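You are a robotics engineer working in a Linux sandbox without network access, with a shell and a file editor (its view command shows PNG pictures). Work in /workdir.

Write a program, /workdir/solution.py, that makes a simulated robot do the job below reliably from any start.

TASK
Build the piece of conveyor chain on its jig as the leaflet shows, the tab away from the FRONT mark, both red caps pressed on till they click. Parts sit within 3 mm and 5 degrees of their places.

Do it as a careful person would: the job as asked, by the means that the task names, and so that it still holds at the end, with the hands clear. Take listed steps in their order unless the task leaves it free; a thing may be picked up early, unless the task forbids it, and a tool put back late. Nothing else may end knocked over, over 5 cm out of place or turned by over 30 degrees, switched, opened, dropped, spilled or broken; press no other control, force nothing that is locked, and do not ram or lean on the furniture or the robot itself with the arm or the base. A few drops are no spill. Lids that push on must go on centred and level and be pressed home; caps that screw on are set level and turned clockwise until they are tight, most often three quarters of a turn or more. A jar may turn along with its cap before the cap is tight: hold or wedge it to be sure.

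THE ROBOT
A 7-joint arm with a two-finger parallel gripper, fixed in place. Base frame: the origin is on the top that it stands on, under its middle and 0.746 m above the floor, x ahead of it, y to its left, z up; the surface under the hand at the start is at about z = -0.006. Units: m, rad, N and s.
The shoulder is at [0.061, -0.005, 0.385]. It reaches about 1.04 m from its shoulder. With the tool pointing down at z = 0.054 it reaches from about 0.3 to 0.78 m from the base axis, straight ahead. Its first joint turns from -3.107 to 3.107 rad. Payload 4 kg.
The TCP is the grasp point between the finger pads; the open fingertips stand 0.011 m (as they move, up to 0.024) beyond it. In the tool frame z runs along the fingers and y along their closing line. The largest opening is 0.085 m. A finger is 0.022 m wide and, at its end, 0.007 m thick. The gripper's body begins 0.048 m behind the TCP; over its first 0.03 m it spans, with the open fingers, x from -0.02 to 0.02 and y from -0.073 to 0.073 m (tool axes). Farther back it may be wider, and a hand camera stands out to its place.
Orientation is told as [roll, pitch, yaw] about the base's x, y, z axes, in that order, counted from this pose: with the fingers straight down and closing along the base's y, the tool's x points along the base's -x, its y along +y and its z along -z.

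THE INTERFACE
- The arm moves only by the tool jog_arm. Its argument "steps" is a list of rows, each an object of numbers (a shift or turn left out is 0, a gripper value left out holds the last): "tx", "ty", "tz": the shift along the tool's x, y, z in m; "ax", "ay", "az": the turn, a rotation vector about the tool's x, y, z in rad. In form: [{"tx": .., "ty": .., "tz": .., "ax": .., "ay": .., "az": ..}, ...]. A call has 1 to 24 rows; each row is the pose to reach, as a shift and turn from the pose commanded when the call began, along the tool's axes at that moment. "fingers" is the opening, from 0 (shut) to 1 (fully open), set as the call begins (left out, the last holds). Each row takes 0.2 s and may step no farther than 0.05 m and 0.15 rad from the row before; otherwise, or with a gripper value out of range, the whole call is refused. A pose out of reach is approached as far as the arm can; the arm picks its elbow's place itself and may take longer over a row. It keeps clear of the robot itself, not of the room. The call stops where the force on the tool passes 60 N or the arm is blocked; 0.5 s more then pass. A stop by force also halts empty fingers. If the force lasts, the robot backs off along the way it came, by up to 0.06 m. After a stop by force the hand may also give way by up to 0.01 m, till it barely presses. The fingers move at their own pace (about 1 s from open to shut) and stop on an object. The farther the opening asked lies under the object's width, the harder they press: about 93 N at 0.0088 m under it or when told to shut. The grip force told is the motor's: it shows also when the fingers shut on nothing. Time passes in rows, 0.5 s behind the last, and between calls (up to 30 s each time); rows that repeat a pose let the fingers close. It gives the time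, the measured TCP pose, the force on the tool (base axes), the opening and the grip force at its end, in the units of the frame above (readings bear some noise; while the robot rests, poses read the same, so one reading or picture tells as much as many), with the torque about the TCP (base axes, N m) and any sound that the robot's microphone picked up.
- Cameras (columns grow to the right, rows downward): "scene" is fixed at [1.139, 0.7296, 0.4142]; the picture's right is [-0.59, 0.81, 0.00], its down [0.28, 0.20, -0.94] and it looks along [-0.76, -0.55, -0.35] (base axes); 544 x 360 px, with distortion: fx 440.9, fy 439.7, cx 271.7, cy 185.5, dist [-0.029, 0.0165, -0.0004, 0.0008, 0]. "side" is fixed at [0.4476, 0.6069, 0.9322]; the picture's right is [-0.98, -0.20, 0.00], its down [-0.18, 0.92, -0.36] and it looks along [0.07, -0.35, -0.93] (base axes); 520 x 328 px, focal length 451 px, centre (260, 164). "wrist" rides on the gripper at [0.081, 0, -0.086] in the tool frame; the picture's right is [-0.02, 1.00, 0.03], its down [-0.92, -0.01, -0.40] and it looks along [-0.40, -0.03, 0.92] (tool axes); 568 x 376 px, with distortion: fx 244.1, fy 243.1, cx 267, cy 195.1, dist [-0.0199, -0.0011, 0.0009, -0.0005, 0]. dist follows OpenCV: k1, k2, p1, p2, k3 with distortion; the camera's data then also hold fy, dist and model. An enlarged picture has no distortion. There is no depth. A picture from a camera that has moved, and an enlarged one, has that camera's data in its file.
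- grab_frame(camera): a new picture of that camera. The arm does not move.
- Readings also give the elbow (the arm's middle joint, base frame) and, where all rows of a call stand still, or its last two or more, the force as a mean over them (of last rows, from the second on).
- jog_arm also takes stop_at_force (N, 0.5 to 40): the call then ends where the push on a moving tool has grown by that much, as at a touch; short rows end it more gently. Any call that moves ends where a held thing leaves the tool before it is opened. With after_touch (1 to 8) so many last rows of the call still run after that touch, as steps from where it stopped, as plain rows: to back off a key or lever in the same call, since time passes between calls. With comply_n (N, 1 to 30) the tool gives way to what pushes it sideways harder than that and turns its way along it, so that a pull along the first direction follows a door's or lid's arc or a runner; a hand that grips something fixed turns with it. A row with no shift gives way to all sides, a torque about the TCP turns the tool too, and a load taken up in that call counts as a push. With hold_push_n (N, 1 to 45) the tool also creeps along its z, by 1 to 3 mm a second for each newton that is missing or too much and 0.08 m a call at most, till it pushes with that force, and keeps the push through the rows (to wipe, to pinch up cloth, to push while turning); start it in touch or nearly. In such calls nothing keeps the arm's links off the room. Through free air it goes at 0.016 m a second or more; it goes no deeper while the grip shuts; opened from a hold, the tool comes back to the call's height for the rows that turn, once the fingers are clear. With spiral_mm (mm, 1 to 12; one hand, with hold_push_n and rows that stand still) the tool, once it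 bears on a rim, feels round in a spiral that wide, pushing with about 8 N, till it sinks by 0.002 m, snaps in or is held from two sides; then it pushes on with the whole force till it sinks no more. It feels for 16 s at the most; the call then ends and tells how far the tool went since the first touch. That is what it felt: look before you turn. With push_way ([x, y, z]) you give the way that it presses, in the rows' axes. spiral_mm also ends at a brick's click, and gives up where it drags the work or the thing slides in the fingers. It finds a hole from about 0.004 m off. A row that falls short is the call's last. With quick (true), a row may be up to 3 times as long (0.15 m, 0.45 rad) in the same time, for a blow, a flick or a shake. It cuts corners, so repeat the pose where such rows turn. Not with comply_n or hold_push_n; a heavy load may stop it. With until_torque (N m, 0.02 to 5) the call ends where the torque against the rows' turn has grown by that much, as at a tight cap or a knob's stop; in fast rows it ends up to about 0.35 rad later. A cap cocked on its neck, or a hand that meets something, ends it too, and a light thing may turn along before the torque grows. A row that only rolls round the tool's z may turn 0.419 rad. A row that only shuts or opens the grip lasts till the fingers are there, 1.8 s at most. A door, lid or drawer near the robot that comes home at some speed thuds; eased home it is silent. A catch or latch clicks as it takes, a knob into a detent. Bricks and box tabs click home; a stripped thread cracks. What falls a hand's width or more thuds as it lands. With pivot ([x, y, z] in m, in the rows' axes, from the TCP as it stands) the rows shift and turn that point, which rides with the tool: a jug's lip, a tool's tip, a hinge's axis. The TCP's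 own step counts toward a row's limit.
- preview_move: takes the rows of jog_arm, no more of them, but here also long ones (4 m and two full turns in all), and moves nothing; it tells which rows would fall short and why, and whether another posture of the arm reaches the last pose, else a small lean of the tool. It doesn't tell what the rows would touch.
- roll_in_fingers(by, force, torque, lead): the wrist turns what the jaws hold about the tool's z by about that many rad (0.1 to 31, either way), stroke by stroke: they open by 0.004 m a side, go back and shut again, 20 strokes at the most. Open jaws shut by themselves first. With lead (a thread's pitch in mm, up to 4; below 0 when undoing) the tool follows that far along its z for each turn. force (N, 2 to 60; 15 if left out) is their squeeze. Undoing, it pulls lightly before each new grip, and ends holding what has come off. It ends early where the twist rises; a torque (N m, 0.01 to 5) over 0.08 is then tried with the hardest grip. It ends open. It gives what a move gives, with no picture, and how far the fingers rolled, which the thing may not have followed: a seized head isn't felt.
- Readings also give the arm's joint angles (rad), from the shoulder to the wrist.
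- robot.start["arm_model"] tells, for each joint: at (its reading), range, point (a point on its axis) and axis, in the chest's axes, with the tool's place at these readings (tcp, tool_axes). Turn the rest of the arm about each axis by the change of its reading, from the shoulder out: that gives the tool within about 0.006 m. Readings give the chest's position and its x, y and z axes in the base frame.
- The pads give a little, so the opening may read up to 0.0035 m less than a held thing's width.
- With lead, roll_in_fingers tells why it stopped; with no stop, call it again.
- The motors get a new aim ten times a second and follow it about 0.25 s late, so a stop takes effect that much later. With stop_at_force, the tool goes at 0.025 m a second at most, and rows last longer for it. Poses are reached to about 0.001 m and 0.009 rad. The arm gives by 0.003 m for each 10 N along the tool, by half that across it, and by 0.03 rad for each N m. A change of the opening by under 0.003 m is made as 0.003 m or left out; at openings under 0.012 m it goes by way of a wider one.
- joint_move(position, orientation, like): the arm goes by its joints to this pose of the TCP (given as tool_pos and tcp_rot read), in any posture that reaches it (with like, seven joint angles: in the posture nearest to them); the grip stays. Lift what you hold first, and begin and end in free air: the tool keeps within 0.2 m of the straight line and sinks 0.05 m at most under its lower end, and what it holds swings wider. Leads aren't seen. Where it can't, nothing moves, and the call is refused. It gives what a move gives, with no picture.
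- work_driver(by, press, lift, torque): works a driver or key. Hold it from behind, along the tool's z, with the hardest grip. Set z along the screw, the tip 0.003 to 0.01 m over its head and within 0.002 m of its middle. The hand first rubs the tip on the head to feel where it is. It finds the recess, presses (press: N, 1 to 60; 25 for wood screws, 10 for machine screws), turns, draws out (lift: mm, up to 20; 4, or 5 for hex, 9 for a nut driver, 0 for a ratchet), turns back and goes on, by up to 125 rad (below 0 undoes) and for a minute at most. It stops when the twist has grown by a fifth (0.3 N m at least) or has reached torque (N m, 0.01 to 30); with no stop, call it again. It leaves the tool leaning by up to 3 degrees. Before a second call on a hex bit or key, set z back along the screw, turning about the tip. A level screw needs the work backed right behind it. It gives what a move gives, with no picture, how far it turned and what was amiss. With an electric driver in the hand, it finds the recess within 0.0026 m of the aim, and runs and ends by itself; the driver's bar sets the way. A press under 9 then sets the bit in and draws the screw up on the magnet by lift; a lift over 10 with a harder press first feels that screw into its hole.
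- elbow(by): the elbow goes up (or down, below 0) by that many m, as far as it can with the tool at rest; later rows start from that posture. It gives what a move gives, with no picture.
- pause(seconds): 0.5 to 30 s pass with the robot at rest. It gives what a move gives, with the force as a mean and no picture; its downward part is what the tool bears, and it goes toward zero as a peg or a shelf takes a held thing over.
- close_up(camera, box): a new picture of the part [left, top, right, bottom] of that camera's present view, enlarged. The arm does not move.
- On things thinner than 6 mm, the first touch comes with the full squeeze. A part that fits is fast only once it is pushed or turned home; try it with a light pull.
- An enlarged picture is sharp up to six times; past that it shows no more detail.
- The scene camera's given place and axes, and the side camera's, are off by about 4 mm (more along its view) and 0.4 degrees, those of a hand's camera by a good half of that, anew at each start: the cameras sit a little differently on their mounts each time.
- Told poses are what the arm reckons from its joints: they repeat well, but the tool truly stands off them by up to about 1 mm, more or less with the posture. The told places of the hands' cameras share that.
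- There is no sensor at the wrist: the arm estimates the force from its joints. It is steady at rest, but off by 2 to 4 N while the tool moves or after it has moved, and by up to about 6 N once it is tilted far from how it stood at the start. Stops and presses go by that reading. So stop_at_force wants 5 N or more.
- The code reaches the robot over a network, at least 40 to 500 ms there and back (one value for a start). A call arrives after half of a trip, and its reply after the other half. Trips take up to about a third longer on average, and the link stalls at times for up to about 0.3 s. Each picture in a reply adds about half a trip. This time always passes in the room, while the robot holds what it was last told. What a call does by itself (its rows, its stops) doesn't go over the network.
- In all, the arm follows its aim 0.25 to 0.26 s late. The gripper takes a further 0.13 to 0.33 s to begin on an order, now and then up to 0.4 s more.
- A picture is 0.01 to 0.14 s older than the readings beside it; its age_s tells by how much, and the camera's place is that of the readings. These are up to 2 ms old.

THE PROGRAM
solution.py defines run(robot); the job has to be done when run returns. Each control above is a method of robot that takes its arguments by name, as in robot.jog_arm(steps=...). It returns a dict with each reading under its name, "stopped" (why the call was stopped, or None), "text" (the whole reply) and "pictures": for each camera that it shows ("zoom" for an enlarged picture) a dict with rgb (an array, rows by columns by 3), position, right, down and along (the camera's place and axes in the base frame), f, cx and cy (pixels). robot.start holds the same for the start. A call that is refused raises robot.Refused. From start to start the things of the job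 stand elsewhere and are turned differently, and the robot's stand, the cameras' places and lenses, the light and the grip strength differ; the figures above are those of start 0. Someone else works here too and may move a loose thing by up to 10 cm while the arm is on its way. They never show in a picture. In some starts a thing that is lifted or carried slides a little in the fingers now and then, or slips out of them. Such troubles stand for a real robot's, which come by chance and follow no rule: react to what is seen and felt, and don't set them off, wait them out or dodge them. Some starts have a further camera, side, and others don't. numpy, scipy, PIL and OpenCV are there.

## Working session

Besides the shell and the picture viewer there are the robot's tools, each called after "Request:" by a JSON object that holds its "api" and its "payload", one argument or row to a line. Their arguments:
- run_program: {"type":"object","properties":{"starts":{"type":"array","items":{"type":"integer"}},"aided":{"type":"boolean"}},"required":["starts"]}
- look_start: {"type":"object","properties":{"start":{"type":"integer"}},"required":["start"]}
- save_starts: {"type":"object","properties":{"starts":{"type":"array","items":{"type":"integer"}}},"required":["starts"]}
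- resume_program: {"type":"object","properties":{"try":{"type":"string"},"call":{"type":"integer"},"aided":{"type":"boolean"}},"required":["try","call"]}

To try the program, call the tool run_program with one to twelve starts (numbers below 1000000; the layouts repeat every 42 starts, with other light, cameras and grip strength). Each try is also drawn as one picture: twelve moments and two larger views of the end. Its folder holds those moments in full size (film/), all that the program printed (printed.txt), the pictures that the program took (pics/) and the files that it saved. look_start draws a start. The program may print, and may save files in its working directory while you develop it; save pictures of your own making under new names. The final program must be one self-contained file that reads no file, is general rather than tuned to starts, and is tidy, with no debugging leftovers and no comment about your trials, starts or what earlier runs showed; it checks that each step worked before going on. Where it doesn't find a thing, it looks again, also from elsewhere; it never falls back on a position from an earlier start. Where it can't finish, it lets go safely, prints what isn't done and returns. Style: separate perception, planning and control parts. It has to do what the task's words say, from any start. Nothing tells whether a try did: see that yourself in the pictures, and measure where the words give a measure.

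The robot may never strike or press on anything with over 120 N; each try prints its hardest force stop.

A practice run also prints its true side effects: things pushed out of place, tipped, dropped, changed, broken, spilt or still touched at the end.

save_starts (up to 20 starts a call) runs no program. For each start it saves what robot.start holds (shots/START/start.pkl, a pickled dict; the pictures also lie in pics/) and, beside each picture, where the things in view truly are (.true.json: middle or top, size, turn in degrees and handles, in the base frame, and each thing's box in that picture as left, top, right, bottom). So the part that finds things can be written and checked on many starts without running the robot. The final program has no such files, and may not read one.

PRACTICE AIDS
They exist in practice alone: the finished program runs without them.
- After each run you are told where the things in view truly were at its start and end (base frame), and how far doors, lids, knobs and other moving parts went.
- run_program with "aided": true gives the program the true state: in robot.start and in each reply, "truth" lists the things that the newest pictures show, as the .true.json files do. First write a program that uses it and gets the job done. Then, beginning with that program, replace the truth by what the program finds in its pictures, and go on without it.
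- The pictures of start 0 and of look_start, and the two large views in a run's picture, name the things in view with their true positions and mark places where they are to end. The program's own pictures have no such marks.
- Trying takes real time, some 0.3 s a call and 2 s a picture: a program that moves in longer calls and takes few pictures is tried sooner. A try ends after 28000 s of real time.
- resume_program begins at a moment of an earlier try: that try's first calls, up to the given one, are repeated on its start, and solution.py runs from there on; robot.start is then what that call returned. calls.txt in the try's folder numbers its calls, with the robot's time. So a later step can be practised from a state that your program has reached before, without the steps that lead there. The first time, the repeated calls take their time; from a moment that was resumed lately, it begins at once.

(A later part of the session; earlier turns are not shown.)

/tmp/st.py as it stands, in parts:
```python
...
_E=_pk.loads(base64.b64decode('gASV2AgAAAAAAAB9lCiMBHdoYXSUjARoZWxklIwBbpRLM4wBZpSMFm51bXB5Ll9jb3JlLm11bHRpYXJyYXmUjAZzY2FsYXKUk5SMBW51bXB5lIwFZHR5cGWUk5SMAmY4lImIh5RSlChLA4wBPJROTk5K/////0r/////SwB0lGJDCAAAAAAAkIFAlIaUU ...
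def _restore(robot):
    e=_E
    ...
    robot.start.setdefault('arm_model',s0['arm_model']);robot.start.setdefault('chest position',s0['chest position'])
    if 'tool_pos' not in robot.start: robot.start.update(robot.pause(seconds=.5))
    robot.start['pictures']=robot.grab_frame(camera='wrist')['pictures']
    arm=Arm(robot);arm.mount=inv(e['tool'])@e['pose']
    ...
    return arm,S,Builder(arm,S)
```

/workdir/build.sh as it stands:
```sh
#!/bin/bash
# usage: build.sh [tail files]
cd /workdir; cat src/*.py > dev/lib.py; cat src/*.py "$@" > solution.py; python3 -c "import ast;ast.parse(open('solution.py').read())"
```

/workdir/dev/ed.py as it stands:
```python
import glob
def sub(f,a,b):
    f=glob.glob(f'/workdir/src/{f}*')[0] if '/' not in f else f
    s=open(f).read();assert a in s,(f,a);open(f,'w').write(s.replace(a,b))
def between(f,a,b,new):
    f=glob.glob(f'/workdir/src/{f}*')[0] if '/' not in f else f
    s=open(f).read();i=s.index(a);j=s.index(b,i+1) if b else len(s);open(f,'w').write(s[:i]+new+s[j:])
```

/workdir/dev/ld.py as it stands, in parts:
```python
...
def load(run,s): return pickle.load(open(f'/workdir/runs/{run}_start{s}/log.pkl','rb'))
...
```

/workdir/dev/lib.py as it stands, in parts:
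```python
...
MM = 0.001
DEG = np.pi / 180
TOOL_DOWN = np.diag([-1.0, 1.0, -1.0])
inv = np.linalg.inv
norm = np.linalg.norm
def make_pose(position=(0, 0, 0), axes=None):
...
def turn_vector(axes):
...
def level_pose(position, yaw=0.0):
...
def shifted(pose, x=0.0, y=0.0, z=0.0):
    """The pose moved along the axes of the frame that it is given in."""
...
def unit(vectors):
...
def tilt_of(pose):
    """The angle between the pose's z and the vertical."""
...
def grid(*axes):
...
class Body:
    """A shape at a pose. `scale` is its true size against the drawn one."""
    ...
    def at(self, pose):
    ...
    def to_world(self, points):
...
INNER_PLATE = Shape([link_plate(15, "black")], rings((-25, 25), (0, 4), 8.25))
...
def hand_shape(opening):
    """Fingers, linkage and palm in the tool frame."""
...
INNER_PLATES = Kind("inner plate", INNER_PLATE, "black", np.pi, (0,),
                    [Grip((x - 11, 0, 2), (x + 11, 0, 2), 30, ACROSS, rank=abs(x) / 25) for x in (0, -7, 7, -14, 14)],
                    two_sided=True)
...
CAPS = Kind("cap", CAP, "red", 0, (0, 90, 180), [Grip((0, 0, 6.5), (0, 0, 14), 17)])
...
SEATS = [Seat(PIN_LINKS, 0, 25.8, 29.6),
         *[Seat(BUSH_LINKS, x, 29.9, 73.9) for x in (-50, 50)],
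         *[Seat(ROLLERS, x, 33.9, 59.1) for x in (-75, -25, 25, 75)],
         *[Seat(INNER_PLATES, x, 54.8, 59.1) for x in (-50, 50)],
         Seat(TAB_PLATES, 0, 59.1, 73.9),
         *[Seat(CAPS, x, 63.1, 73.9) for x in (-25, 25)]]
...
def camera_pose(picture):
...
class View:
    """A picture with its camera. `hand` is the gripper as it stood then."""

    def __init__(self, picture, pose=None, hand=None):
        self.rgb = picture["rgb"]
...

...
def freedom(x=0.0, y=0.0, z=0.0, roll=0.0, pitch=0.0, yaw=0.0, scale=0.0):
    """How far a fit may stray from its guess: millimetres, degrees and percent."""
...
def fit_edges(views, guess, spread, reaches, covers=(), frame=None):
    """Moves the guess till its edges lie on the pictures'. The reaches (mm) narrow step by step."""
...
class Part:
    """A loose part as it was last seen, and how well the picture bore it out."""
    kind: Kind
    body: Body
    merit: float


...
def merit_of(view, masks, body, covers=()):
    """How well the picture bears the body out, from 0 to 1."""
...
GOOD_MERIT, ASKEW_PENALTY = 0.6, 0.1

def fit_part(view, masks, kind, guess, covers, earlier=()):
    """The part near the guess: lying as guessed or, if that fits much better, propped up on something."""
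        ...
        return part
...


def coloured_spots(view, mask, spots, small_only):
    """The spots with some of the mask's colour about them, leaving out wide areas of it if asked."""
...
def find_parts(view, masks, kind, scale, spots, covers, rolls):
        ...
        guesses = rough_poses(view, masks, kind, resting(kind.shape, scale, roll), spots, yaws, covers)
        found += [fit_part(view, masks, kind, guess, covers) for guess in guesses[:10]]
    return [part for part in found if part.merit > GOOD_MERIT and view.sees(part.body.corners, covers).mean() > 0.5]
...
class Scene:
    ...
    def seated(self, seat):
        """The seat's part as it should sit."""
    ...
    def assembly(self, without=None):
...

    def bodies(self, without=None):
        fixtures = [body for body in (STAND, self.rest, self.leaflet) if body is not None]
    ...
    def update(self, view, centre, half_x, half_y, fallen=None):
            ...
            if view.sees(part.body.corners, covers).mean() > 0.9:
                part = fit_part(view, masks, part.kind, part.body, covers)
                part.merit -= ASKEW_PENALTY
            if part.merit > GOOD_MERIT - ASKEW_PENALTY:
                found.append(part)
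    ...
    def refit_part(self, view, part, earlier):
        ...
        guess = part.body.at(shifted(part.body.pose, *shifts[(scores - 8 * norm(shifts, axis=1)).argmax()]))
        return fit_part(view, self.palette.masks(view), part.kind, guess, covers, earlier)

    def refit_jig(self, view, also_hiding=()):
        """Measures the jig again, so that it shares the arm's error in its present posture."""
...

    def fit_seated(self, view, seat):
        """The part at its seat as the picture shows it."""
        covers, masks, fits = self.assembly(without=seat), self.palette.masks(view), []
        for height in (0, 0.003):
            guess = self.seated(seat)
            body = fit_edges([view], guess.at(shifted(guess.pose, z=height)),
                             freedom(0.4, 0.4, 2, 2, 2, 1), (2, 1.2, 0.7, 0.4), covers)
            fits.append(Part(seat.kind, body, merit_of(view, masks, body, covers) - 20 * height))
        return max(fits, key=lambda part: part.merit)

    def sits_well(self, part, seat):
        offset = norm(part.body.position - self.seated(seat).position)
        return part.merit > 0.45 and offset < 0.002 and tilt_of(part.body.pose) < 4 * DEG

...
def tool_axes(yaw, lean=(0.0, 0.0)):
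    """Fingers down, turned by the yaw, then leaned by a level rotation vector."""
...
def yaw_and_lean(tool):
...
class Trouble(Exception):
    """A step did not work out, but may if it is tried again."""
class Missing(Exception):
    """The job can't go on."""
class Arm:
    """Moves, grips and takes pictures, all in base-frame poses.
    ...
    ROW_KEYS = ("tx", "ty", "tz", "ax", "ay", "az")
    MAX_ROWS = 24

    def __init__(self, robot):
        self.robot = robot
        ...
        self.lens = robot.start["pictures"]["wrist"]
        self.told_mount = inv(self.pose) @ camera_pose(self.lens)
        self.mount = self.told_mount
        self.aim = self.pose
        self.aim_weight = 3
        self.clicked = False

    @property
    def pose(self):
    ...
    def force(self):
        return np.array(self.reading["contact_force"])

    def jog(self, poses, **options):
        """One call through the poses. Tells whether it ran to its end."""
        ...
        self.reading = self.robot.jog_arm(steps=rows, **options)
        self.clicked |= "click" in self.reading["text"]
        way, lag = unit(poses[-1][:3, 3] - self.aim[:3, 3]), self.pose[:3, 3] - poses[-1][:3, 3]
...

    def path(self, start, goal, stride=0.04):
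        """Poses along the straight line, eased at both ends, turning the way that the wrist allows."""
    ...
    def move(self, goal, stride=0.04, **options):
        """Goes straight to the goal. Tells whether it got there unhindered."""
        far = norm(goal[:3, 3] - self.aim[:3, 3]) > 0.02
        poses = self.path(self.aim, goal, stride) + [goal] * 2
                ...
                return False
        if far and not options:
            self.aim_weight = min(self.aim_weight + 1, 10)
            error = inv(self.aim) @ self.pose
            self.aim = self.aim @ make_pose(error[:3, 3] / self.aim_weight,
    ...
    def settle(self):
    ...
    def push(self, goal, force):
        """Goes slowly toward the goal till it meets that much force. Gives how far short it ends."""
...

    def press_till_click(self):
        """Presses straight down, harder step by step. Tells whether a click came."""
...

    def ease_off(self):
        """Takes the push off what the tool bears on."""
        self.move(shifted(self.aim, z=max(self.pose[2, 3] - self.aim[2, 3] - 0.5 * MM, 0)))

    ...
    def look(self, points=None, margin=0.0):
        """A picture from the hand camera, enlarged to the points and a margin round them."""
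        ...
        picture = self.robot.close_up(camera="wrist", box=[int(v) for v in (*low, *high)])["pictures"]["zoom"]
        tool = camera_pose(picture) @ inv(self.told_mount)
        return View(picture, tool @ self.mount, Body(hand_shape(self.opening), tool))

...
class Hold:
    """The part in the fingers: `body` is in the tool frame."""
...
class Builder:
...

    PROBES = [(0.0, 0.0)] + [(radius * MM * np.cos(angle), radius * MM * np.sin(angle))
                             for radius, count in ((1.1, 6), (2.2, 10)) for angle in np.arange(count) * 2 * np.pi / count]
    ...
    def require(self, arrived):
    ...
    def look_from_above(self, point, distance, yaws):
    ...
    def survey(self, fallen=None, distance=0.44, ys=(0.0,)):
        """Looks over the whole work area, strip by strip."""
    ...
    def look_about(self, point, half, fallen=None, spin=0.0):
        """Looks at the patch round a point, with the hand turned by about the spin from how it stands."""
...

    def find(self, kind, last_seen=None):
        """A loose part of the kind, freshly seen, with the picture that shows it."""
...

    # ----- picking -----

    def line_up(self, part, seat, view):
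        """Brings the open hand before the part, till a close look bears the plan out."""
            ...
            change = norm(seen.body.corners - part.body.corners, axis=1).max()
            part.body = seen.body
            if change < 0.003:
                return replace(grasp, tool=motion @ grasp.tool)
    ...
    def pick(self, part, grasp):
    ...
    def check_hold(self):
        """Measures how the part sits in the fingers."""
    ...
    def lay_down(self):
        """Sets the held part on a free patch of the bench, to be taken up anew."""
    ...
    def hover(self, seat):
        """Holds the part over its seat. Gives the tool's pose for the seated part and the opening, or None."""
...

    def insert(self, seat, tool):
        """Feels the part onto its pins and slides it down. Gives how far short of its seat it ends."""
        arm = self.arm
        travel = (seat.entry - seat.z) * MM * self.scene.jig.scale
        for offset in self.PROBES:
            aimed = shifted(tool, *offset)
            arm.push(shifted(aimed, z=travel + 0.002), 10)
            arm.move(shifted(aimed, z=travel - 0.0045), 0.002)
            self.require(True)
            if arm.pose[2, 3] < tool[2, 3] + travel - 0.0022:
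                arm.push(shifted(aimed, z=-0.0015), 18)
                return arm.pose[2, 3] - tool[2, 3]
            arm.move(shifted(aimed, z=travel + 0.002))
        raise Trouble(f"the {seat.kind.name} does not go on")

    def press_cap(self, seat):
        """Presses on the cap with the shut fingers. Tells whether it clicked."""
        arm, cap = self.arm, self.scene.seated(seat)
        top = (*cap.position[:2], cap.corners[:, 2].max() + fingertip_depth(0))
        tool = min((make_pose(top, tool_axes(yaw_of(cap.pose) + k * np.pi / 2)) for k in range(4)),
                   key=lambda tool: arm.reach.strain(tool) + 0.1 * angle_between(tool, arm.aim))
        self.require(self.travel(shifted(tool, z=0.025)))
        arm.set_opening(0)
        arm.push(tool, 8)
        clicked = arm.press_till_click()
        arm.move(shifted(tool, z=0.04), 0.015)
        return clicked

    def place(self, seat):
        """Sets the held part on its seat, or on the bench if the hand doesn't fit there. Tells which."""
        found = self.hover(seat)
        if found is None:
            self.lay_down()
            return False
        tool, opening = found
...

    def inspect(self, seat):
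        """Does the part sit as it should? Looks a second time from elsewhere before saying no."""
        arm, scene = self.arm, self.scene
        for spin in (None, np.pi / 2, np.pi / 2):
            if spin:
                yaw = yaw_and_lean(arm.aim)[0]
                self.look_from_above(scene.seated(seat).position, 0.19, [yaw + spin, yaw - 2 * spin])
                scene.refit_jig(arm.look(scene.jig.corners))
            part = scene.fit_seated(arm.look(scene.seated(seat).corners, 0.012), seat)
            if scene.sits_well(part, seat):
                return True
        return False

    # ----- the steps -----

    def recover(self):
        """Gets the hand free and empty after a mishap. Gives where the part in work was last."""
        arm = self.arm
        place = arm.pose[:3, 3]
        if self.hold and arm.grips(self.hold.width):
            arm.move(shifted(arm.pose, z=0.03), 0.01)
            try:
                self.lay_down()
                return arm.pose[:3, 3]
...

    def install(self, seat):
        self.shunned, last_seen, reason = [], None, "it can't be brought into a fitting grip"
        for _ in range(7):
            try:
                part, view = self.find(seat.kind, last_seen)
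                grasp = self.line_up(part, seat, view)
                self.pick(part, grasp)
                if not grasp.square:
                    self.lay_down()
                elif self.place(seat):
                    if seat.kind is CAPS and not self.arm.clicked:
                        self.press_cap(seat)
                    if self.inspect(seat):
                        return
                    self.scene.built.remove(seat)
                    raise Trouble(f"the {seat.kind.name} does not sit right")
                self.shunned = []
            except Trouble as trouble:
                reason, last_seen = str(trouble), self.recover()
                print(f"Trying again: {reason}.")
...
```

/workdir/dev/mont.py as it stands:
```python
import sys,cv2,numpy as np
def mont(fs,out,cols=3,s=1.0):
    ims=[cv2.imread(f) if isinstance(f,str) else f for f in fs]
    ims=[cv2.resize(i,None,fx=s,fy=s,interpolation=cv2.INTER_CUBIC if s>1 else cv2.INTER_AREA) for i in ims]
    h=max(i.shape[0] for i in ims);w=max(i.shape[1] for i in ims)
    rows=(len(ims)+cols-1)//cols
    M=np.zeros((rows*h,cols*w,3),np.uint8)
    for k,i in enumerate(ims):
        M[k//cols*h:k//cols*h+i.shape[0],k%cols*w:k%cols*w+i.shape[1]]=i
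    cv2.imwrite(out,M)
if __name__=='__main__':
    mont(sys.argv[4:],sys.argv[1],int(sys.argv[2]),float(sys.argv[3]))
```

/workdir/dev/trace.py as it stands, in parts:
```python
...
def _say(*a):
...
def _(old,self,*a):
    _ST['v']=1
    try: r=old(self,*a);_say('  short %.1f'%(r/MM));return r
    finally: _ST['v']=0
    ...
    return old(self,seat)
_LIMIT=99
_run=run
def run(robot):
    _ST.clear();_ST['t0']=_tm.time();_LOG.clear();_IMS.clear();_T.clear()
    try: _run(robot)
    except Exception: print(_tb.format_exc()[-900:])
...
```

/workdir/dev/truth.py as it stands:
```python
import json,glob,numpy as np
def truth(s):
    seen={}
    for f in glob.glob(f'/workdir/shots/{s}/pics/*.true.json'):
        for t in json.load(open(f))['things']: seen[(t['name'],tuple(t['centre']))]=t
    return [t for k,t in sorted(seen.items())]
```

View /workdir/pics/a.png

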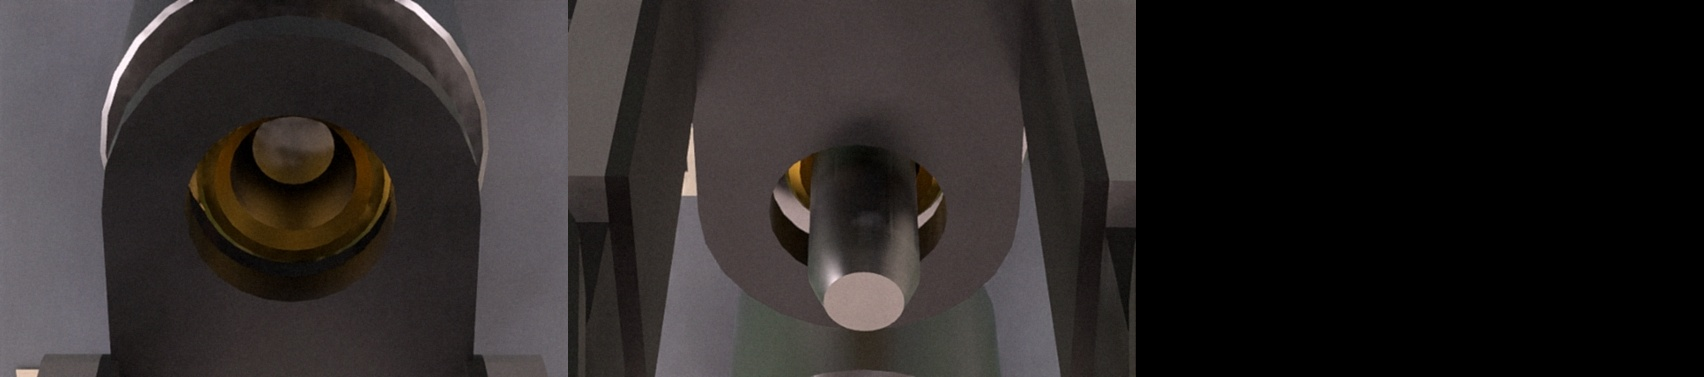

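```bash
cd /workdir; sed -i "s/    if 'tool_pos' not in robot.start: robot.start.update/    robot.start.update/; s/pause(seconds=.5)/pause(seconds=2)/" dev/state.py; python3 dev/state.py 010_start0 51 > /tmp/st.py
cat > /tmp/x.py <<'E'
def _run(robot):
    arm,S,B=_restore(robot);seat=SEATS[7]
    B.hold=Hold(INNER_PLATES,Body(INNER_PLATE,inv(_E['tool'])@_E['guess'],S.jig.scale),.0309)
    tool,op=B.hover(seat);tr=4.3*MM*S.jig.scale;print(_T)
    for mode in (0,1):
      for o in [(0,0),(1,1),(-2,1),(.5,-2),(-2.5,-2)]:
        a=shifted(tool,o[0]*MM,o[1]*MM)
        arm.move(shifted(a,z=tr+.001),.002);t=arm.reading['t']
        arm.move(shifted(a,z=tr-.002),.001);p=(arm.pose-tool)[:3,3]/MM
        if mode==0: arm.jog([arm.aim]*4,hold_push_n=10,spiral_mm=3);tx=[l for l in arm.reading['text'].split('\n') if 'spiral' in l or 'felt' in l or 'touch' in l or 'sank' in l]
        else:
            P=[shifted(a,r*np.cos(k*np.pi/4),r*np.sin(k*np.pi/4),tr-.003) for k,r in enumerate(np.linspace(.6,3.6,48)*MM)]
            for k in range(0,48,8):
                arm.jog(P[k:k+8]);tx=k
                if arm.pose[2,3]-tool[2,3]<tr-.0018: break
        q=(arm.pose-tool)[:3,3]/MM
        print(mode,o,'%.0fs'%(arm.reading['t']-t),p.round(2),q.round(2),arm.force.round(),(turn_vector(arm.pose[:3,:3]@tool[:3,:3].T)/DEG).round(2),tx)
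        arm.move(shifted(arm.aim,z=.007),.002)
    B.check_hold();print(_T[-1]);print(arm.reading.keys())
E
./build.sh dev/trace.py /tmp/st.py /tmp/x.py
```

```text
(no output)
```

Request:
{"api": "resume_program", "payload": {
  "try": "010_start0",
  "call": 200
}}

```text
start 0: the program ran to its end; ended at 613 s after 67 calls; force stops 0; side effects: cc cover0 is still touched; picture: runs/012_start0/film.png
truly, at the start (base frame, m): pin link middle [0.743, 0.2, 0.021], turned -159.0 degrees; bush link middle [0.743, 0.328, 0.009], turned 51.0 degrees; inner link plate middle [0.256, 0.379, 0.012], turned 169.0 degrees; bush link middle [0.631, 0.298, 0.009], turned 57.0 degrees; inner link plate middle [0.242, 0.317, 0.012], turned -29.0 degrees; chain roller middle [0.325, 0.451, 0.005], turned 121.0 degrees; chain roller middle [0.453, 0.185, 0.005], turned -78.0 degrees; chain roller middle [0.582, 0.459, 0.005], turned 146.0 degrees; chain roller middle [0.378, 0.162, 0.005], turned 40.0 degrees; tab plate middle [0.568, 0.195, 0.006], turned 28.0 degrees; pin cap middle [0.534, 0.323, 0.003], turned -174.0 degrees; pin cap middle [0.476, 0.424, 0.003], turned 123.0 degrees; leaflet middle [0.428, -0.008, 0.124], turned -174.0 degrees; link plate rest middle [0.235, 0.316, 0.002], turned 160.0 degrees
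truly, at the end (base frame, m): pin link middle [0.472, 0.263, 0.043], turned 178.0 degrees; bush link middle [0.421, 0.265, 0.04], turned -2.0 degrees; inner link plate middle [0.524, 0.258, 0.061], turned 178.0 degrees; bush link middle [0.523, 0.262, 0.04], turned -1.0 degrees; inner link plate middle [0.241, 0.315, 0.012], turned -29.0 degrees; chain roller middle [0.498, 0.262, 0.04], turned 123.0 degrees; chain roller middle [0.549, 0.261, 0.04], turned -78.0 degrees; chain roller middle [0.396, 0.266, 0.04], turned 145.0 degrees; chain roller middle [0.446, 0.264, 0.04], turned 38.0 degrees; tab plate middle [0.568, 0.195, 0.006], turned 28.0 degrees; pin cap middle [0.534, 0.323, 0.003], turned -174.0 degrees; pin cap middle [0.476, 0.424, 0.003], turned 123.0 degrees; leaflet middle [0.428, -0.008, 0.124], turned -174.0 degrees; link plate rest middle [0.234, 0.313, 0.002], turned 160.0 degrees
['  jig #0 0.83 [-0.6, -0.8, -0.0] [0.0, 0.0, -0.0]', '  held #1 False 0.88 [-0.0, 0.0, 0.0] [-0.0, -0.1, 0.0]']
0 (0, 0) 15s [0.67 0.75 4.4 ] [-0.83 -0.85  0.1 ] [ 1. -1.  2.] [0.78 0.15 0.87] ['the tool went since the first touch: [-0.0015, -0.0016, -0.0044]', 'stopped in row 4: it sank and bears again, or is held from two sides; the commanded pose is now the measured one']
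0 (1, 1) 19s [1.77 0.75 4.2 ] [-1.23  0.35 -0.2 ] [ 4. -4.  7.] [-0.32  0.05  0.47] ['the tool went since the first touch: [-0.0031, -0.0002, -0.0046]']
0 (-2, 1) 10s [-1.33  0.55 -0.3 ] [-0.43 -1.25 -0.  ] [ 0. -1.  3.] [0.78 0.49 0.3 ] ['the tool went since the first touch: [0.0011, -0.0016, 0.0003]', 'stopped in row 4: it sank and bears again, or is held from two sides; the commanded pose is now the measured one']
0 (0.5, -2) 15s [ 1.27 -1.85  4.1 ] [-1.03 -1.05 -0.2 ] [-0. -2.  2.] [ 0.54 -0.02  0.24] ['the tool went since the first touch: [-0.0021, 0.0009, -0.0045]', 'stopped in row 4: it sank and bears again, or is held from two sides; the commanded pose is now the measured one']
0 (-2.5, -2) 12s [-1.53 -1.95  4.3 ] [0.17 0.35 0.1 ] [-1. -3.  4.] [-0.71  0.58  0.36] ['the tool went since the first touch: [0.0016, 0.0024, -0.0042]', 'stopped in row 4: it sank and bears again, or is held from two sides; the commanded pose is now the measured one']
1 (0, 0) 11s [0.57 0.85 4.2 ] [ 0.07 -0.75 -0.  ] [-2.  0.  2.] [-0.03  0.16  0.07] 24
1 (1, 1) 16s [1.67 1.65 4.4 ] [ 0.17 -0.35 -0.  ] [-3. -0.  2.] [-0.02  0.39  0.07] 40
1 (-2, 1) 11s [-1.23  1.35  4.5 ] [-0.33 -0.75  0.3 ] [-0. -2.  3.] [-0.03 -0.01 -0.16] 24
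1 (0.5, -2) 16s [ 1.37 -1.75  4.1 ] [ 0.07 -1.05  0.3 ] [-3.  2.  2.] [0.21 0.27 0.36] 40
1 (-2.5, -2) 13s [-1.13 -1.85  4.1 ] [-0.53 -1.05  2.1 ] [1. 3. 1.] [ 0.25 -0.13  0.24] 32
  held #2 False 0.88 [-0.0, 0.0, -0.1] [0.1, -0.3, -0.1]
dict_keys(['stopped', 'text', 't', 'tool_pos', 'tcp_rot', 'contact_force', 'mean force', 'wrist_torque', 'opening', 'gripper_force', 'joint angles', 'elbow', "joints allow a turn about the tool's z of", 'chest position', 'chest axes', 'pictures'])
real 342 s
```

```bash
cd /workdir/dev; cat > d7.py <<'E'
from ld import *
np.set_printoptions(suppress=True,linewidth=150)
def P(r): return make_pose(r['tool_pos'],Rotation.from_euler('xyz',r['tcp_rot']).as_matrix()@TOOL_DOWN)
st=pickle.load(open('/workdir/shots/0/start.pkl','rb'));w=st['pictures']['wrist'];print({k:v for k,v in w.items() if k!='rgb'},st['tool_pos'],st['tcp_rot'])
m0=inv(P(st))@camera_pose(w)
last=None
for run in ('002','004'):
  for n,r in pickle.load(open(f'/workdir/runs/{run}_start0/log.pkl','rb')):
    if 'tool_pos' in r: last=r
    for c,p in r.get('pictures',{}).items():
        if last and c in('wrist','zoom'):
            e=inv(P(last))@camera_pose(p)@inv(m0);print(n,c,'tool_pos' in r,(e[:3,3]/MM).round(2),(turn_vector(e[:3,:3])*1000).round(1),last['opening'])
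print({k:v for k,v in p.items() if k!='rgb'},r.keys())
E
python3 d7.py | awk 'NR<3||NR%3==0||/dict_keys/' | head -40
```

```text
{'position': array([0.4031, 0.2448, 0.4463]), 'right': array([ 0.0155,  0.9997, -0.0223]), 'down': array([ 0.9154, -0.0052,  0.4025]), 'along': array([ 0.4023, -0.0267, -0.9152]), 'f': 244.1, 'cx': 267.0, 'cy': 195.1, 'fy': 243.1, 'dist': array([-0.0199, -0.0011,  0.0009, -0.0005,  0.    ]), 'model': 'radial', 'age_s': 0.013} [0.4843, 0.2456, 0.3601] [0.002, 0.0, 0.0]
g_-1.07 zoom False [-549.76   23.95 -294.  ] [  72.4 1657.   -99.5] 0.0852
g_-2.64 zoom False [  21.12  548.59 -295.44] [ 1341.4  1233.4 -1257.4] 0.0852
f_0.75 zoom False [ 550.24  -19.9  -292.83] [-2254.4    90.1  2060.4] 0.0852
fw_0.5 wrist False [ 0.52 -0.33  0.06] [ 2.5  3.3 -1.3] 0.0424
f_0 zoom False [ 549.57  -22.29 -293.86] [-2257.     98.7  2066. ] 0.0212
{'position': array([0.668 , 0.4378, 0.1189]), 'right': array([ 0.4697, -0.8824, -0.0282]), 'down': array([-0.8131, -0.4449,  0.3755]), 'along': array([-0.3439, -0.1535, -0.9264]), 'f': 244.1, 'cx': 267.0, 'cy': 195.1, 'fy': 243.1, 'dist': array([-0.0199, -0.0011,  0.0009, -0.0005,  0.    ]), 'model': 'radial', 'age_s': 0.014} dict_keys(['stopped', 'text', 'taken', 'truth', 'pictures'])
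```

```bash
cd /workdir; ls src; cat > /tmp/x.py <<'E'
def _run(robot):
    arm=Arm(robot);np.set_printoptions(suppress=True)
    def show(n,pic):
        e=inv(arm.pose)@camera_pose(pic)@inv(arm.told_mount);print(n,(e[:3,3]/MM).round(2),(turn_vector(e[:3,:3])*1000).round(1),end=' | ')
    for p,y in [((.48,.24,.36),0),((.45,.3,.2),1.5),((.6,.3,.15),3),((.35,.35,.15),-1.5),((.47,.26,.15),2.2),((.47,.26,.13),2.2)]:
        arm.move(make_pose(p,tool_axes(y)))
        show('jog',robot.close_up(camera='wrist',box=[100,100,300,233]) and robot.grab_frame(camera='wrist')['pictures']['wrist'])
        arm.reading=robot.pause(seconds=1.5)
        show('rest',robot.grab_frame(camera='wrist')['pictures']['wrist']);e=inv(arm.aim)@arm.pose;print('aim',(e[:3,3]/MM).round(2),(turn_vector(e[:3,:3])*1000).round(1))
E
./build.sh dev/trace.py /tmp/x.py
```

```text
10_geom.py
20_shapes.py
25_kinds.py
30_view.py
35_calib.py
40_parts.py
45_scene.py
50_reach.py
60_plan.py
70_arm.py
80_build.py
```

Request:
{"api": "run_program", "payload": {
  "starts": [0],
  "aided": true
}}

```text
start 0: the program ran to its end; ended at 41 s after 31 calls; force stops 0; side effects: none; picture: runs/013_start0/film.png
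truly, at the start (base frame, m): pin link middle [0.743, 0.2, 0.021], turned -159.0 degrees; bush link middle [0.743, 0.328, 0.009], turned 51.0 degrees; inner link plate middle [0.256, 0.379, 0.012], turned 169.0 degrees; bush link middle [0.631, 0.298, 0.009], turned 57.0 degrees; inner link plate middle [0.242, 0.317, 0.012], turned -29.0 degrees; chain roller middle [0.325, 0.451, 0.005], turned 121.0 degrees; chain roller middle [0.453, 0.185, 0.005], turned -78.0 degrees; chain roller middle [0.582, 0.459, 0.005], turned 146.0 degrees; chain roller middle [0.378, 0.162, 0.005], turned 40.0 degrees; tab plate middle [0.568, 0.195, 0.006], turned 28.0 degrees; pin cap middle [0.534, 0.323, 0.003], turned -174.0 degrees; pin cap middle [0.476, 0.424, 0.003], turned 123.0 degrees; leaflet middle [0.428, -0.008, 0.124], turned -174.0 degrees; link plate rest middle [0.235, 0.316, 0.002], turned 160.0 degrees
truly, at the end (base frame, m): pin link middle [0.743, 0.2, 0.021], turned -159.0 degrees; bush link middle [0.743, 0.328, 0.009], turned 51.0 degrees; inner link plate middle [0.256, 0.379, 0.012], turned 169.0 degrees; bush link middle [0.631, 0.298, 0.009], turned 57.0 degrees; inner link plate middle [0.242, 0.317, 0.012], turned -29.0 degrees; chain roller middle [0.325, 0.451, 0.005], turned 121.0 degrees; chain roller middle [0.453, 0.185, 0.005], turned -78.0 degrees; chain roller middle [0.582, 0.459, 0.005], turned 146.0 degrees; chain roller middle [0.378, 0.162, 0.005], turned 40.0 degrees; tab plate middle [0.568, 0.195, 0.006], turned 28.0 degrees; pin cap middle [0.534, 0.323, 0.003], turned -174.0 degrees; pin cap middle [0.476, 0.424, 0.003], turned 123.0 degrees; leaflet middle [0.428, -0.008, 0.124], turned -174.0 degrees; link plate rest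 middle [0.235, 0.316, 0.002], turned 160.0 degrees
jog [ 0.27  0.3  -0.13] [ 0.  -0.3 -0. ] | rest [ 0.19  0.3  -0.11] [ 0.  -0.2 -0. ] | aim [ 0.2 -0.2 -0.1] [-2.  0.  0.]
jog [ 0.08 -0.05 -0.17] [ 2.  -0.9 -0.8] | rest [ 0.19 -0.06 -0.07] [ 2.  -0.8 -0.8] | aim [-0.33 -0.05  0.05] [ 0.   0.  -0.7]
jog [ 0.36 -0.44  0.13] [3.9 2.3 0.5] | rest [ 0.35 -0.44  0.33] [ 3.8  0.3 -1.4] | aim [ 0.1   0.15 -0.44] [0.  0.4 2.8]
jog [ 0.44 -0.4   0.39] [-0.1  2.6  0.7] | rest [ 0.44 -0.29  0.3 ] [-0.1  2.7 -1.3] | aim [0.08 0.07 0.02] [ 1.7 -3.3  2.8]
jog [ 0.06 -0.55 -0.21] [ 3.1 -0.5 -1.3] | rest [ 0.08 -0.42 -0.02] [ 3.2 -0.5 -1.3] | aim [ 0.29  0.3  -0.03] [-0.   3.4  0.9]
jog [-0.13 -0.44  0.  ] [ 3.2 -0.3 -1.5] | rest [-0.01 -0.61 -0.1 ] [ 3.2 -0.3 -1.4] | aim [-0.15  0.38  0.2 ] [-0.  4.  1.]
real 26 s
```

```bash
cd /workdir; cat > /tmp/x.py <<'E'
def _run(robot):
    arm,S,B=_restore(robot);np.set_printoptions(suppress=True)
    held=Body(INNER_PLATE,inv(_E['tool'])@_E['guess'],S.jig.scale);T0=arm.aim;rng=np.random.default_rng(0);R=[]
    for k in range(14):
        arm.move(shifted(T0,*rng.uniform(-.006,.006,2),.004+.004*(k%2)));arm.settle()
        v=arm.look(S.jig.to_world(grid((-125,40),(-40,40),[12])),.004);tool=v.hand.pose;r=[]
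        for T in (tool,arm.pose,arm.aim):
            v.pose=T@arm.mount;j=fit_edges([v],S.jig,freedom(3,3,yaw=.5),(2,1.2,.7,.5),S.assembly()[1:]+[held.at(T@held.pose)]);r+=list((j.to_world((-70,0,0))-S.jig.to_world((-70,0,0)))[:2]/MM)
        e=inv(arm.pose)@tool;r+=list(e[:3,3]/MM)+list(turn_vector(e[:3,:3])*1000);R.append(r);print(np.round(r,2))
    print(np.std(R,0).round(2))
E
./build.sh dev/trace.py /tmp/st.py /tmp/x.py
```

```text
(no output)
```

Request:
{"api": "resume_program", "payload": {
  "try": "010_start0",
  "call": 200
}}

```text
start 0: the program ran to its end; ended at 469 s after 44 calls; force stops 0; side effects: cc cover0 is still touched; picture: runs/014_start0/film.png
truly, at the start (base frame, m): pin link middle [0.743, 0.2, 0.021], turned -159.0 degrees; bush link middle [0.743, 0.328, 0.009], turned 51.0 degrees; inner link plate middle [0.256, 0.379, 0.012], turned 169.0 degrees; bush link middle [0.631, 0.298, 0.009], turned 57.0 degrees; inner link plate middle [0.242, 0.317, 0.012], turned -29.0 degrees; chain roller middle [0.325, 0.451, 0.005], turned 121.0 degrees; chain roller middle [0.453, 0.185, 0.005], turned -78.0 degrees; chain roller middle [0.582, 0.459, 0.005], turned 146.0 degrees; chain roller middle [0.378, 0.162, 0.005], turned 40.0 degrees; tab plate middle [0.568, 0.195, 0.006], turned 28.0 degrees; pin cap middle [0.534, 0.323, 0.003], turned -174.0 degrees; pin cap middle [0.476, 0.424, 0.003], turned 123.0 degrees; leaflet middle [0.428, -0.008, 0.124], turned -174.0 degrees; link plate rest middle [0.235, 0.316, 0.002], turned 160.0 degrees
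truly, at the end (base frame, m): pin link middle [0.472, 0.264, 0.043], turned 178.0 degrees; bush link middle [0.421, 0.265, 0.04], turned -2.0 degrees; inner link plate middle [0.531, 0.269, 0.092], turned 179.0 degrees; bush link middle [0.524, 0.262, 0.04], turned -1.0 degrees; inner link plate middle [0.241, 0.315, 0.012], turned -29.0 degrees; chain roller middle [0.498, 0.263, 0.039], turned 123.0 degrees; chain roller middle [0.55, 0.262, 0.039], turned -78.0 degrees; chain roller middle [0.396, 0.266, 0.039], turned 145.0 degrees; chain roller middle [0.447, 0.264, 0.039], turned 39.0 degrees; tab plate middle [0.568, 0.195, 0.006], turned 28.0 degrees; pin cap middle [0.534, 0.323, 0.003], turned -174.0 degrees; pin cap middle [0.476, 0.424, 0.003], turned 123.0 degrees; leaflet middle [0.428, -0.008, 0.124], turned -174.0 degrees; link plate rest middle [0.234, 0.313, 0.002], turned 160.0 degrees
[-0.59 -0.78 -0.38 -0.8  -0.25 -1.06 -0.21 -0.01  0.09  0.12 -0.13  0.02]
[-0.65 -0.58 -0.35 -0.79 -0.85 -0.6  -0.31 -0.2   0.1   0.07  0.   -0.05]
[-0.2  -0.88 -0.32 -0.66 -0.26 -0.51  0.1   0.22  0.3  -0.12  0.   -0.09]
[-0.7  -0.93 -0.54 -0.78 -0.56 -1.12 -0.12  0.12 -0.02 -0.28 -0.27  0.1 ]
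[-0.33 -0.77 -0.33 -0.88 -0.81 -1.07 -0.01 -0.12  0.19 -0.05 -0.1   0.26]
[-0.48 -0.82 -0.62 -0.76 -0.43 -0.92  0.18  0.08 -0.02  0.15 -0.29  0.07]
[-0.38 -1.05 -0.47 -0.8  -0.24 -0.67  0.1   0.2   0.5  -0.19 -0.    0.17]
[-0.63 -0.81 -0.35 -0.73 -0.33 -1.1  -0.29  0.08  0.    0.    0.09  0.26]
[-0.49 -0.9  -0.4  -0.98  0.03 -0.88 -0.11 -0.1   0.4  -0.07 -0.    0.1 ]
[-0.56 -1.1  -0.47 -0.68 -0.57 -0.7  -0.09  0.43 -0.2  -0.1   0.05 -0.18]
[-0.7  -1.02 -0.51 -0.68 -1.08 -0.99 -0.18  0.32 -0.09 -0.21  0.09  0.01]
[-0.62 -0.7  -0.47 -0.84 -0.19 -1.27 -0.13 -0.1  -0.03  0.26 -0.31 -0.22]
[-0.73 -0.69 -0.4  -0.82 -0.6  -1.22 -0.32 -0.12 -0.02  0.12 -0.18  0.19]
[-0.24 -0.74 -0.03 -0.71 -0.42 -0.52 -0.29  0.04  0.51 -0.24  0.18 -0.11]
[0.17 0.14 0.13 0.08 0.29 0.25 0.16 0.18 0.22 0.16 0.15 0.15]
real 33 s
```

```bash
cd /workdir/dev; python3 - <<'E'
from ed import *
sub('70','''        tool = camera_pose(picture) @ inv(self.told_mount)
        return View(picture, tool @ self.mount, Body(hand_shape(self.opening), tool))''','''        return View(picture, self.pose @ self.mount, Body(hand_shape(self.opening), self.pose))''')
sub('70','''        self.told_mount = inv(self.pose) @ camera_pose(self.lens)
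        self.mount = self.told_mount
''','''        self.mount = inv(self.pose) @ camera_pose(self.lens)
''')
sub('80','arm.told_mount','arm.mount')
sub('70','''        self.clicked = False
''','''        self.idle_force = np.zeros(3)
        self.clicked = False
''')
sub('70','''        return np.array(self.reading["contact_force"])
''','''        """The force on the tool beyond what it last read in free air."""
        return self.reading["contact_force"] - self.idle_force
''')
sub('70','''    MAX_ROWS = 24
''','''    MAX_ROWS = 24
    STIFFNESS = 2500.0
''')
between('70','        self.clicked |=','    def path','''        text = self.reading["text"]
        self.clicked |= any(sound in text.partition("heard:")[2].split("\\n")[0] for sound in ("click", "snap"))
        way, lag = unit(poses[-1][:3, 3] - self.aim[:3, 3]), self.pose[:3, 3] - poses[-1][:3, 3]
        if "on the row's line" in text and norm(np.cross(lag, way)) < 0.003:
            self.aim = shifted(poses[-1], *way * (lag @ way))
        elif self.reading["stopped"] or "short" in text or norm(lag) > 0.035:
            self.aim, self.aim_weight = self.pose, 0
        elif "hold_push_n" in options:
            self.aim, self.aim_weight = shifted(self.pose, z=-self.force[2] / self.STIFFNESS), 0
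        else:
            self.aim = poses[-1]
            return True
        return False

''')
sub('70','''        if far and not options:
''','''        if far and not options:
            self.idle_force = np.array(self.reading["contact_force"])
''')
sub('70','far = norm(goal[:3, 3] - self.aim[:3, 3]) > 0.02','far = norm(goal[:3, 3] - self.pose[:3, 3]) > 0.02 and norm(self.force) < 12')
between('70','    def press_till_click','    def ease_off','''    def feel_round(self, force):
        """Bears down and circles till what is held sinks in."""
        self.jog([self.aim] * 4, hold_push_n=force, spiral_mm=3, push_way=(-self.aim[2, :3]).tolist())

    def press_till_click(self):
        """Presses straight down, harder step by step. Tells whether a click came."""
        for _ in range(12):
            if self.clicked or self.force[2] > 44 or not self.jog([shifted(self.aim, z=-0.003)] * 3):
                break
        self.ease_off()
        return self.clicked

''')
sub('70','self.aim[2, 3] - 0.5 * MM, 0)))','self.aim[2, 3] - 0.5 * MM, 0)), 0.005)')

sub('40','''    """A loose part as it was last seen, and how well the picture bore it out."""
    kind: Kind
    body: Body
    merit: float
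''','''    """A part as it was last seen, and how well the picture bore it out.

    If it seemed propped up on something, `flat` is where it would be if it lay squarely after all.
    """
    kind: Kind
    body: Body
    merit: float = 0.0
    flat: Body = None
''')
between('40','def fit_part','def coloured_spots','''def fit_part(view, masks, guess, covers, earlier=()):
    """The part near the guess: lying squarely or, if that fits much better, propped up on something."""
    yaw = 8 if guess.kind.period or tilt_of(guess.body.pose) > 0.5 else 0
    flat = fit_edges([view], guess.flat or guess.body, freedom(4, 4, 0.6, yaw=yaw), (3, 2, 1, 0.6), covers)
    part = Part(guess.kind, flat, merit_of(view, masks, flat, covers))
    if part.merit > 0.88:
        return part
    start = guess.body if guess.flat else flat
    askew = fit_edges([*earlier, view], start, freedom(6, 6, 10, 12, 12, yaw), (4, 3, 2.5, 2, 1.5), covers)
    askew = fit_edges([view], askew, freedom(2, 2, 2, 4, 4, yaw), (1, 0.6), covers)
    propped = Part(guess.kind, askew, merit_of(view, masks, askew, covers) - ASKEW_PENALTY, flat)
    return max(part, propped, key=lambda fit: fit.merit)


''')
sub('40','fit_part(view, masks, kind, guess, covers) for','fit_part(view, masks, Part(kind, guess), covers) for')
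sub('45','''                part = fit_part(view, masks, part.kind, part.body, covers)
                part.merit -= ASKEW_PENALTY
''','''                part = fit_part(view, masks, part, covers)
''')
sub('45','''        return fit_part(view, self.palette.masks(view), part.kind, guess, covers, earlier)''','''        return fit_part(view, self.palette.masks(view), replace(part, body=guess), covers, earlier)''')
between('45','    def fit_seated','    def sits_well','''    def fit_seated(self, view, seat):
        """The part on its seat, or higher up on its pins, as the picture shows it."""
        covers, masks, fits = self.assembly(without=seat), self.palette.masks(view), []
        for height in np.arange(0, 80 - seat.z, 3) * MM:
            guess = self.seated(seat)
            body = fit_edges([view], guess.at(shifted(guess.pose, z=height)),
                             freedom(0.4, 0.4, 2, 3, 3, 1), (2, 1.2, 0.7, 0.4), covers)
            fits.append(Part(seat.kind, body, merit_of(view, masks, body, covers) - ASKEW_PENALTY * (height > 0)))
            if fits[-1].merit > 0.75:
                break
        return max(fits, key=lambda part: part.merit)

''')
sub('45','''    def bodies(self''','''    def lacks(self, kind):
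        """Are fewer loose parts of the kind known than are still to be fitted?"""
        return (sum(part.kind is kind for part in self.loose)
                < sum(seat.kind is kind and seat not in self.built for seat in SEATS))

    def bodies(self''')
sub('80','            part.body = seen.body\n','            part.body, part.flat = seen.body, seen.flat\n')
between('80','    PROBES =','    def __init__','')
between('80','    def find(self','    # ----- picking','''    def search(self, kind, lost_at):
        """Looks ever more widely till all loose parts of the kind are known, however they lie."""
        if lost_at is not None:
            self.look_about(lost_at, 0.15, kind)
        if lost_at is not None and self.scene.lacks(kind):
            self.look_about(lost_at, 0.2, kind, np.pi / 2)
        if self.scene.lacks(kind):
            self.survey(kind)
        if self.scene.lacks(kind):
            self.survey(kind, 0.34, (-0.13, 0.1))

    def find(self, kind, lost_at=None):
        """A loose part of the kind, freshly seen, with the picture that shows it."""
        if lost_at is not None or self.scene.lacks(kind):
            self.search(kind, lost_at)
        place = self.scene.jig.position if lost_at is None else lost_at
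        for _ in range(4):
            part = self.scene.nearest(kind, place)
            if part is None:
                break
            place = part.body.position
            view = self.look_about(place, 0.12)
            part = self.scene.nearest(kind, place)
            if part is not None and norm(part.body.position - place) < 0.04:
                return part, view
            if self.scene.lacks(kind):
                self.search(kind, place)
        raise Missing(f"no loose {kind.name} is to be seen")

''')
sub('45','''    def lacks(self''','''    def nearest(self, kind, point):
        return min((part for part in self.loose if part.kind is kind),
                   key=lambda part: norm(part.body.position - point), default=None)

    def lacks(self''')
between('80','    def insert(self','    def press_cap','''    def insert(self, seat, tool):
        """Feels the part onto its pins and slides it down to its seat."""
        arm = self.arm
        entry = (seat.entry - seat.z) * MM * self.scene.jig.scale
        middle = make_pose(self.scene.seated(seat).position)

        def height():
            return arm.pose[2, 3] - tool[2, 3]

        for twist in (0, 0.8 * DEG, -0.8 * DEG):
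            aimed = middle @ level_pose((0, 0, 0), twist) @ inv(middle) @ tool
            arm.push(shifted(aimed, z=entry + 0.002), 10)
            arm.move(shifted(arm.aim, z=-0.006), 0.002)
            if height() > entry - 0.0022:
                arm.feel_round(10)
            self.require(True)
            if height() < entry - 0.0022:
                break
            arm.move(shifted(arm.pose, z=0.002))
        else:
            raise Trouble(f"the {seat.kind.name} does not go on")
        slack = 0.004 if seat.kind is CAPS else 0.0015
        arm.push(shifted(arm.aim, z=tool[2, 3] - 0.0015 - arm.aim[2, 3]), 15)
        if height() > slack:
            arm.feel_round(20)
        if height() > slack:
            raise Trouble(f"the {seat.kind.name} jams on its way down")

''')
between('80','    def inspect(self','    # ----- the steps','''    def inspect(self, seat):
        """The part on its seat as it shows. Looks from elsewhere too if it doesn't seem to sit well."""
        arm, scene, fits = self.arm, self.scene, []
        for spin in (0, np.pi / 2, np.pi / 2):
            if spin:
                yaw = yaw_and_lean(arm.aim)[0]
                self.look_from_above(scene.seated(seat).position, 0.19, [yaw + spin, yaw - 2 * spin])
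                scene.refit_jig(arm.look(scene.jig.corners))
            fits.append(scene.fit_seated(arm.look(scene.seated(seat).corners, 0.012 + 0.012 * spin), seat))
            if scene.sits_well(fits[-1], seat):
                return fits[-1]
        return max(fits, key=lambda part: part.merit)

    def confirm(self, seat):
        """Makes sure that the part just let go sits home. One that doesn't counts as loose again."""
        clicked = seat.kind is not CAPS or self.arm.clicked or self.press_cap(seat)
        part = self.inspect(seat)
        if not (clicked and self.scene.sits_well(part, seat)):
            self.scene.built.remove(seat)
            self.scene.loose += [part] if part.merit > GOOD_MERIT else []
            raise Trouble(f"the {seat.kind.name} " + ("does not sit right" if clicked else "did not click"))

''')
between('80','    def install(self','def run(robot)','''    def install(self, seat):
        self.shunned, lost_at = [], None
        reason = f"the {seat.kind.name} can't be brought into a fitting grip"
        for _ in range(8):
            try:
                part, view = self.find(seat.kind, lost_at)
                grasp = self.line_up(part, seat, view)
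                self.pick(part, grasp)
                if grasp.square and self.place(seat):
                    return self.confirm(seat)
                self.lay_down()
                self.shunned, lost_at = [], self.arm.pose[:3, 3]
            except Trouble as trouble:
                reason, lost_at = str(trouble), self.recover()
                print(f"Trying again: {reason}.")
        raise Missing(reason)


''')
sub('80','''        """Sets the held part on its seat, or on the bench if the hand doesn't fit there. Tells which."""
        found = self.hover(seat)
        if found is None:
            self.lay_down()
            return False''','''        """Sets the held part on its seat. Tells whether the hand fitted there, holding it as it did."""
        found = self.hover(seat)
        if found is None:
            return False''')
sub('/workdir/dev/trace.py',"r=old(self,*a);_say('  short %.1f'%(r/MM));return r","old(self,*a);_say('  in',((self.arm.pose-a[1])[:3,3]/MM).round(1).tolist())")
sub('/workdir/dev/trace.py',"    _ST['v']=1\n","")
sub('/workdir/dev/trace.py',"_LIMIT=99\n","""_LIMIT=99
_cal=calibrate
def calibrate(views,mount,jig):
    P=[v.hand.pose for v in views];r=_cal(views,mount,jig);_say('cal scale %.3f sup %.2f slack'%(r[1].scale,r[2]),[((v.pose-p@r[0])[:3,3]/MM).round(1).tolist() for v,p in zip(views,P)]);return r
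""")
E
cd ..; ./build.sh dev/trace.py
```

```text
(no output)
```

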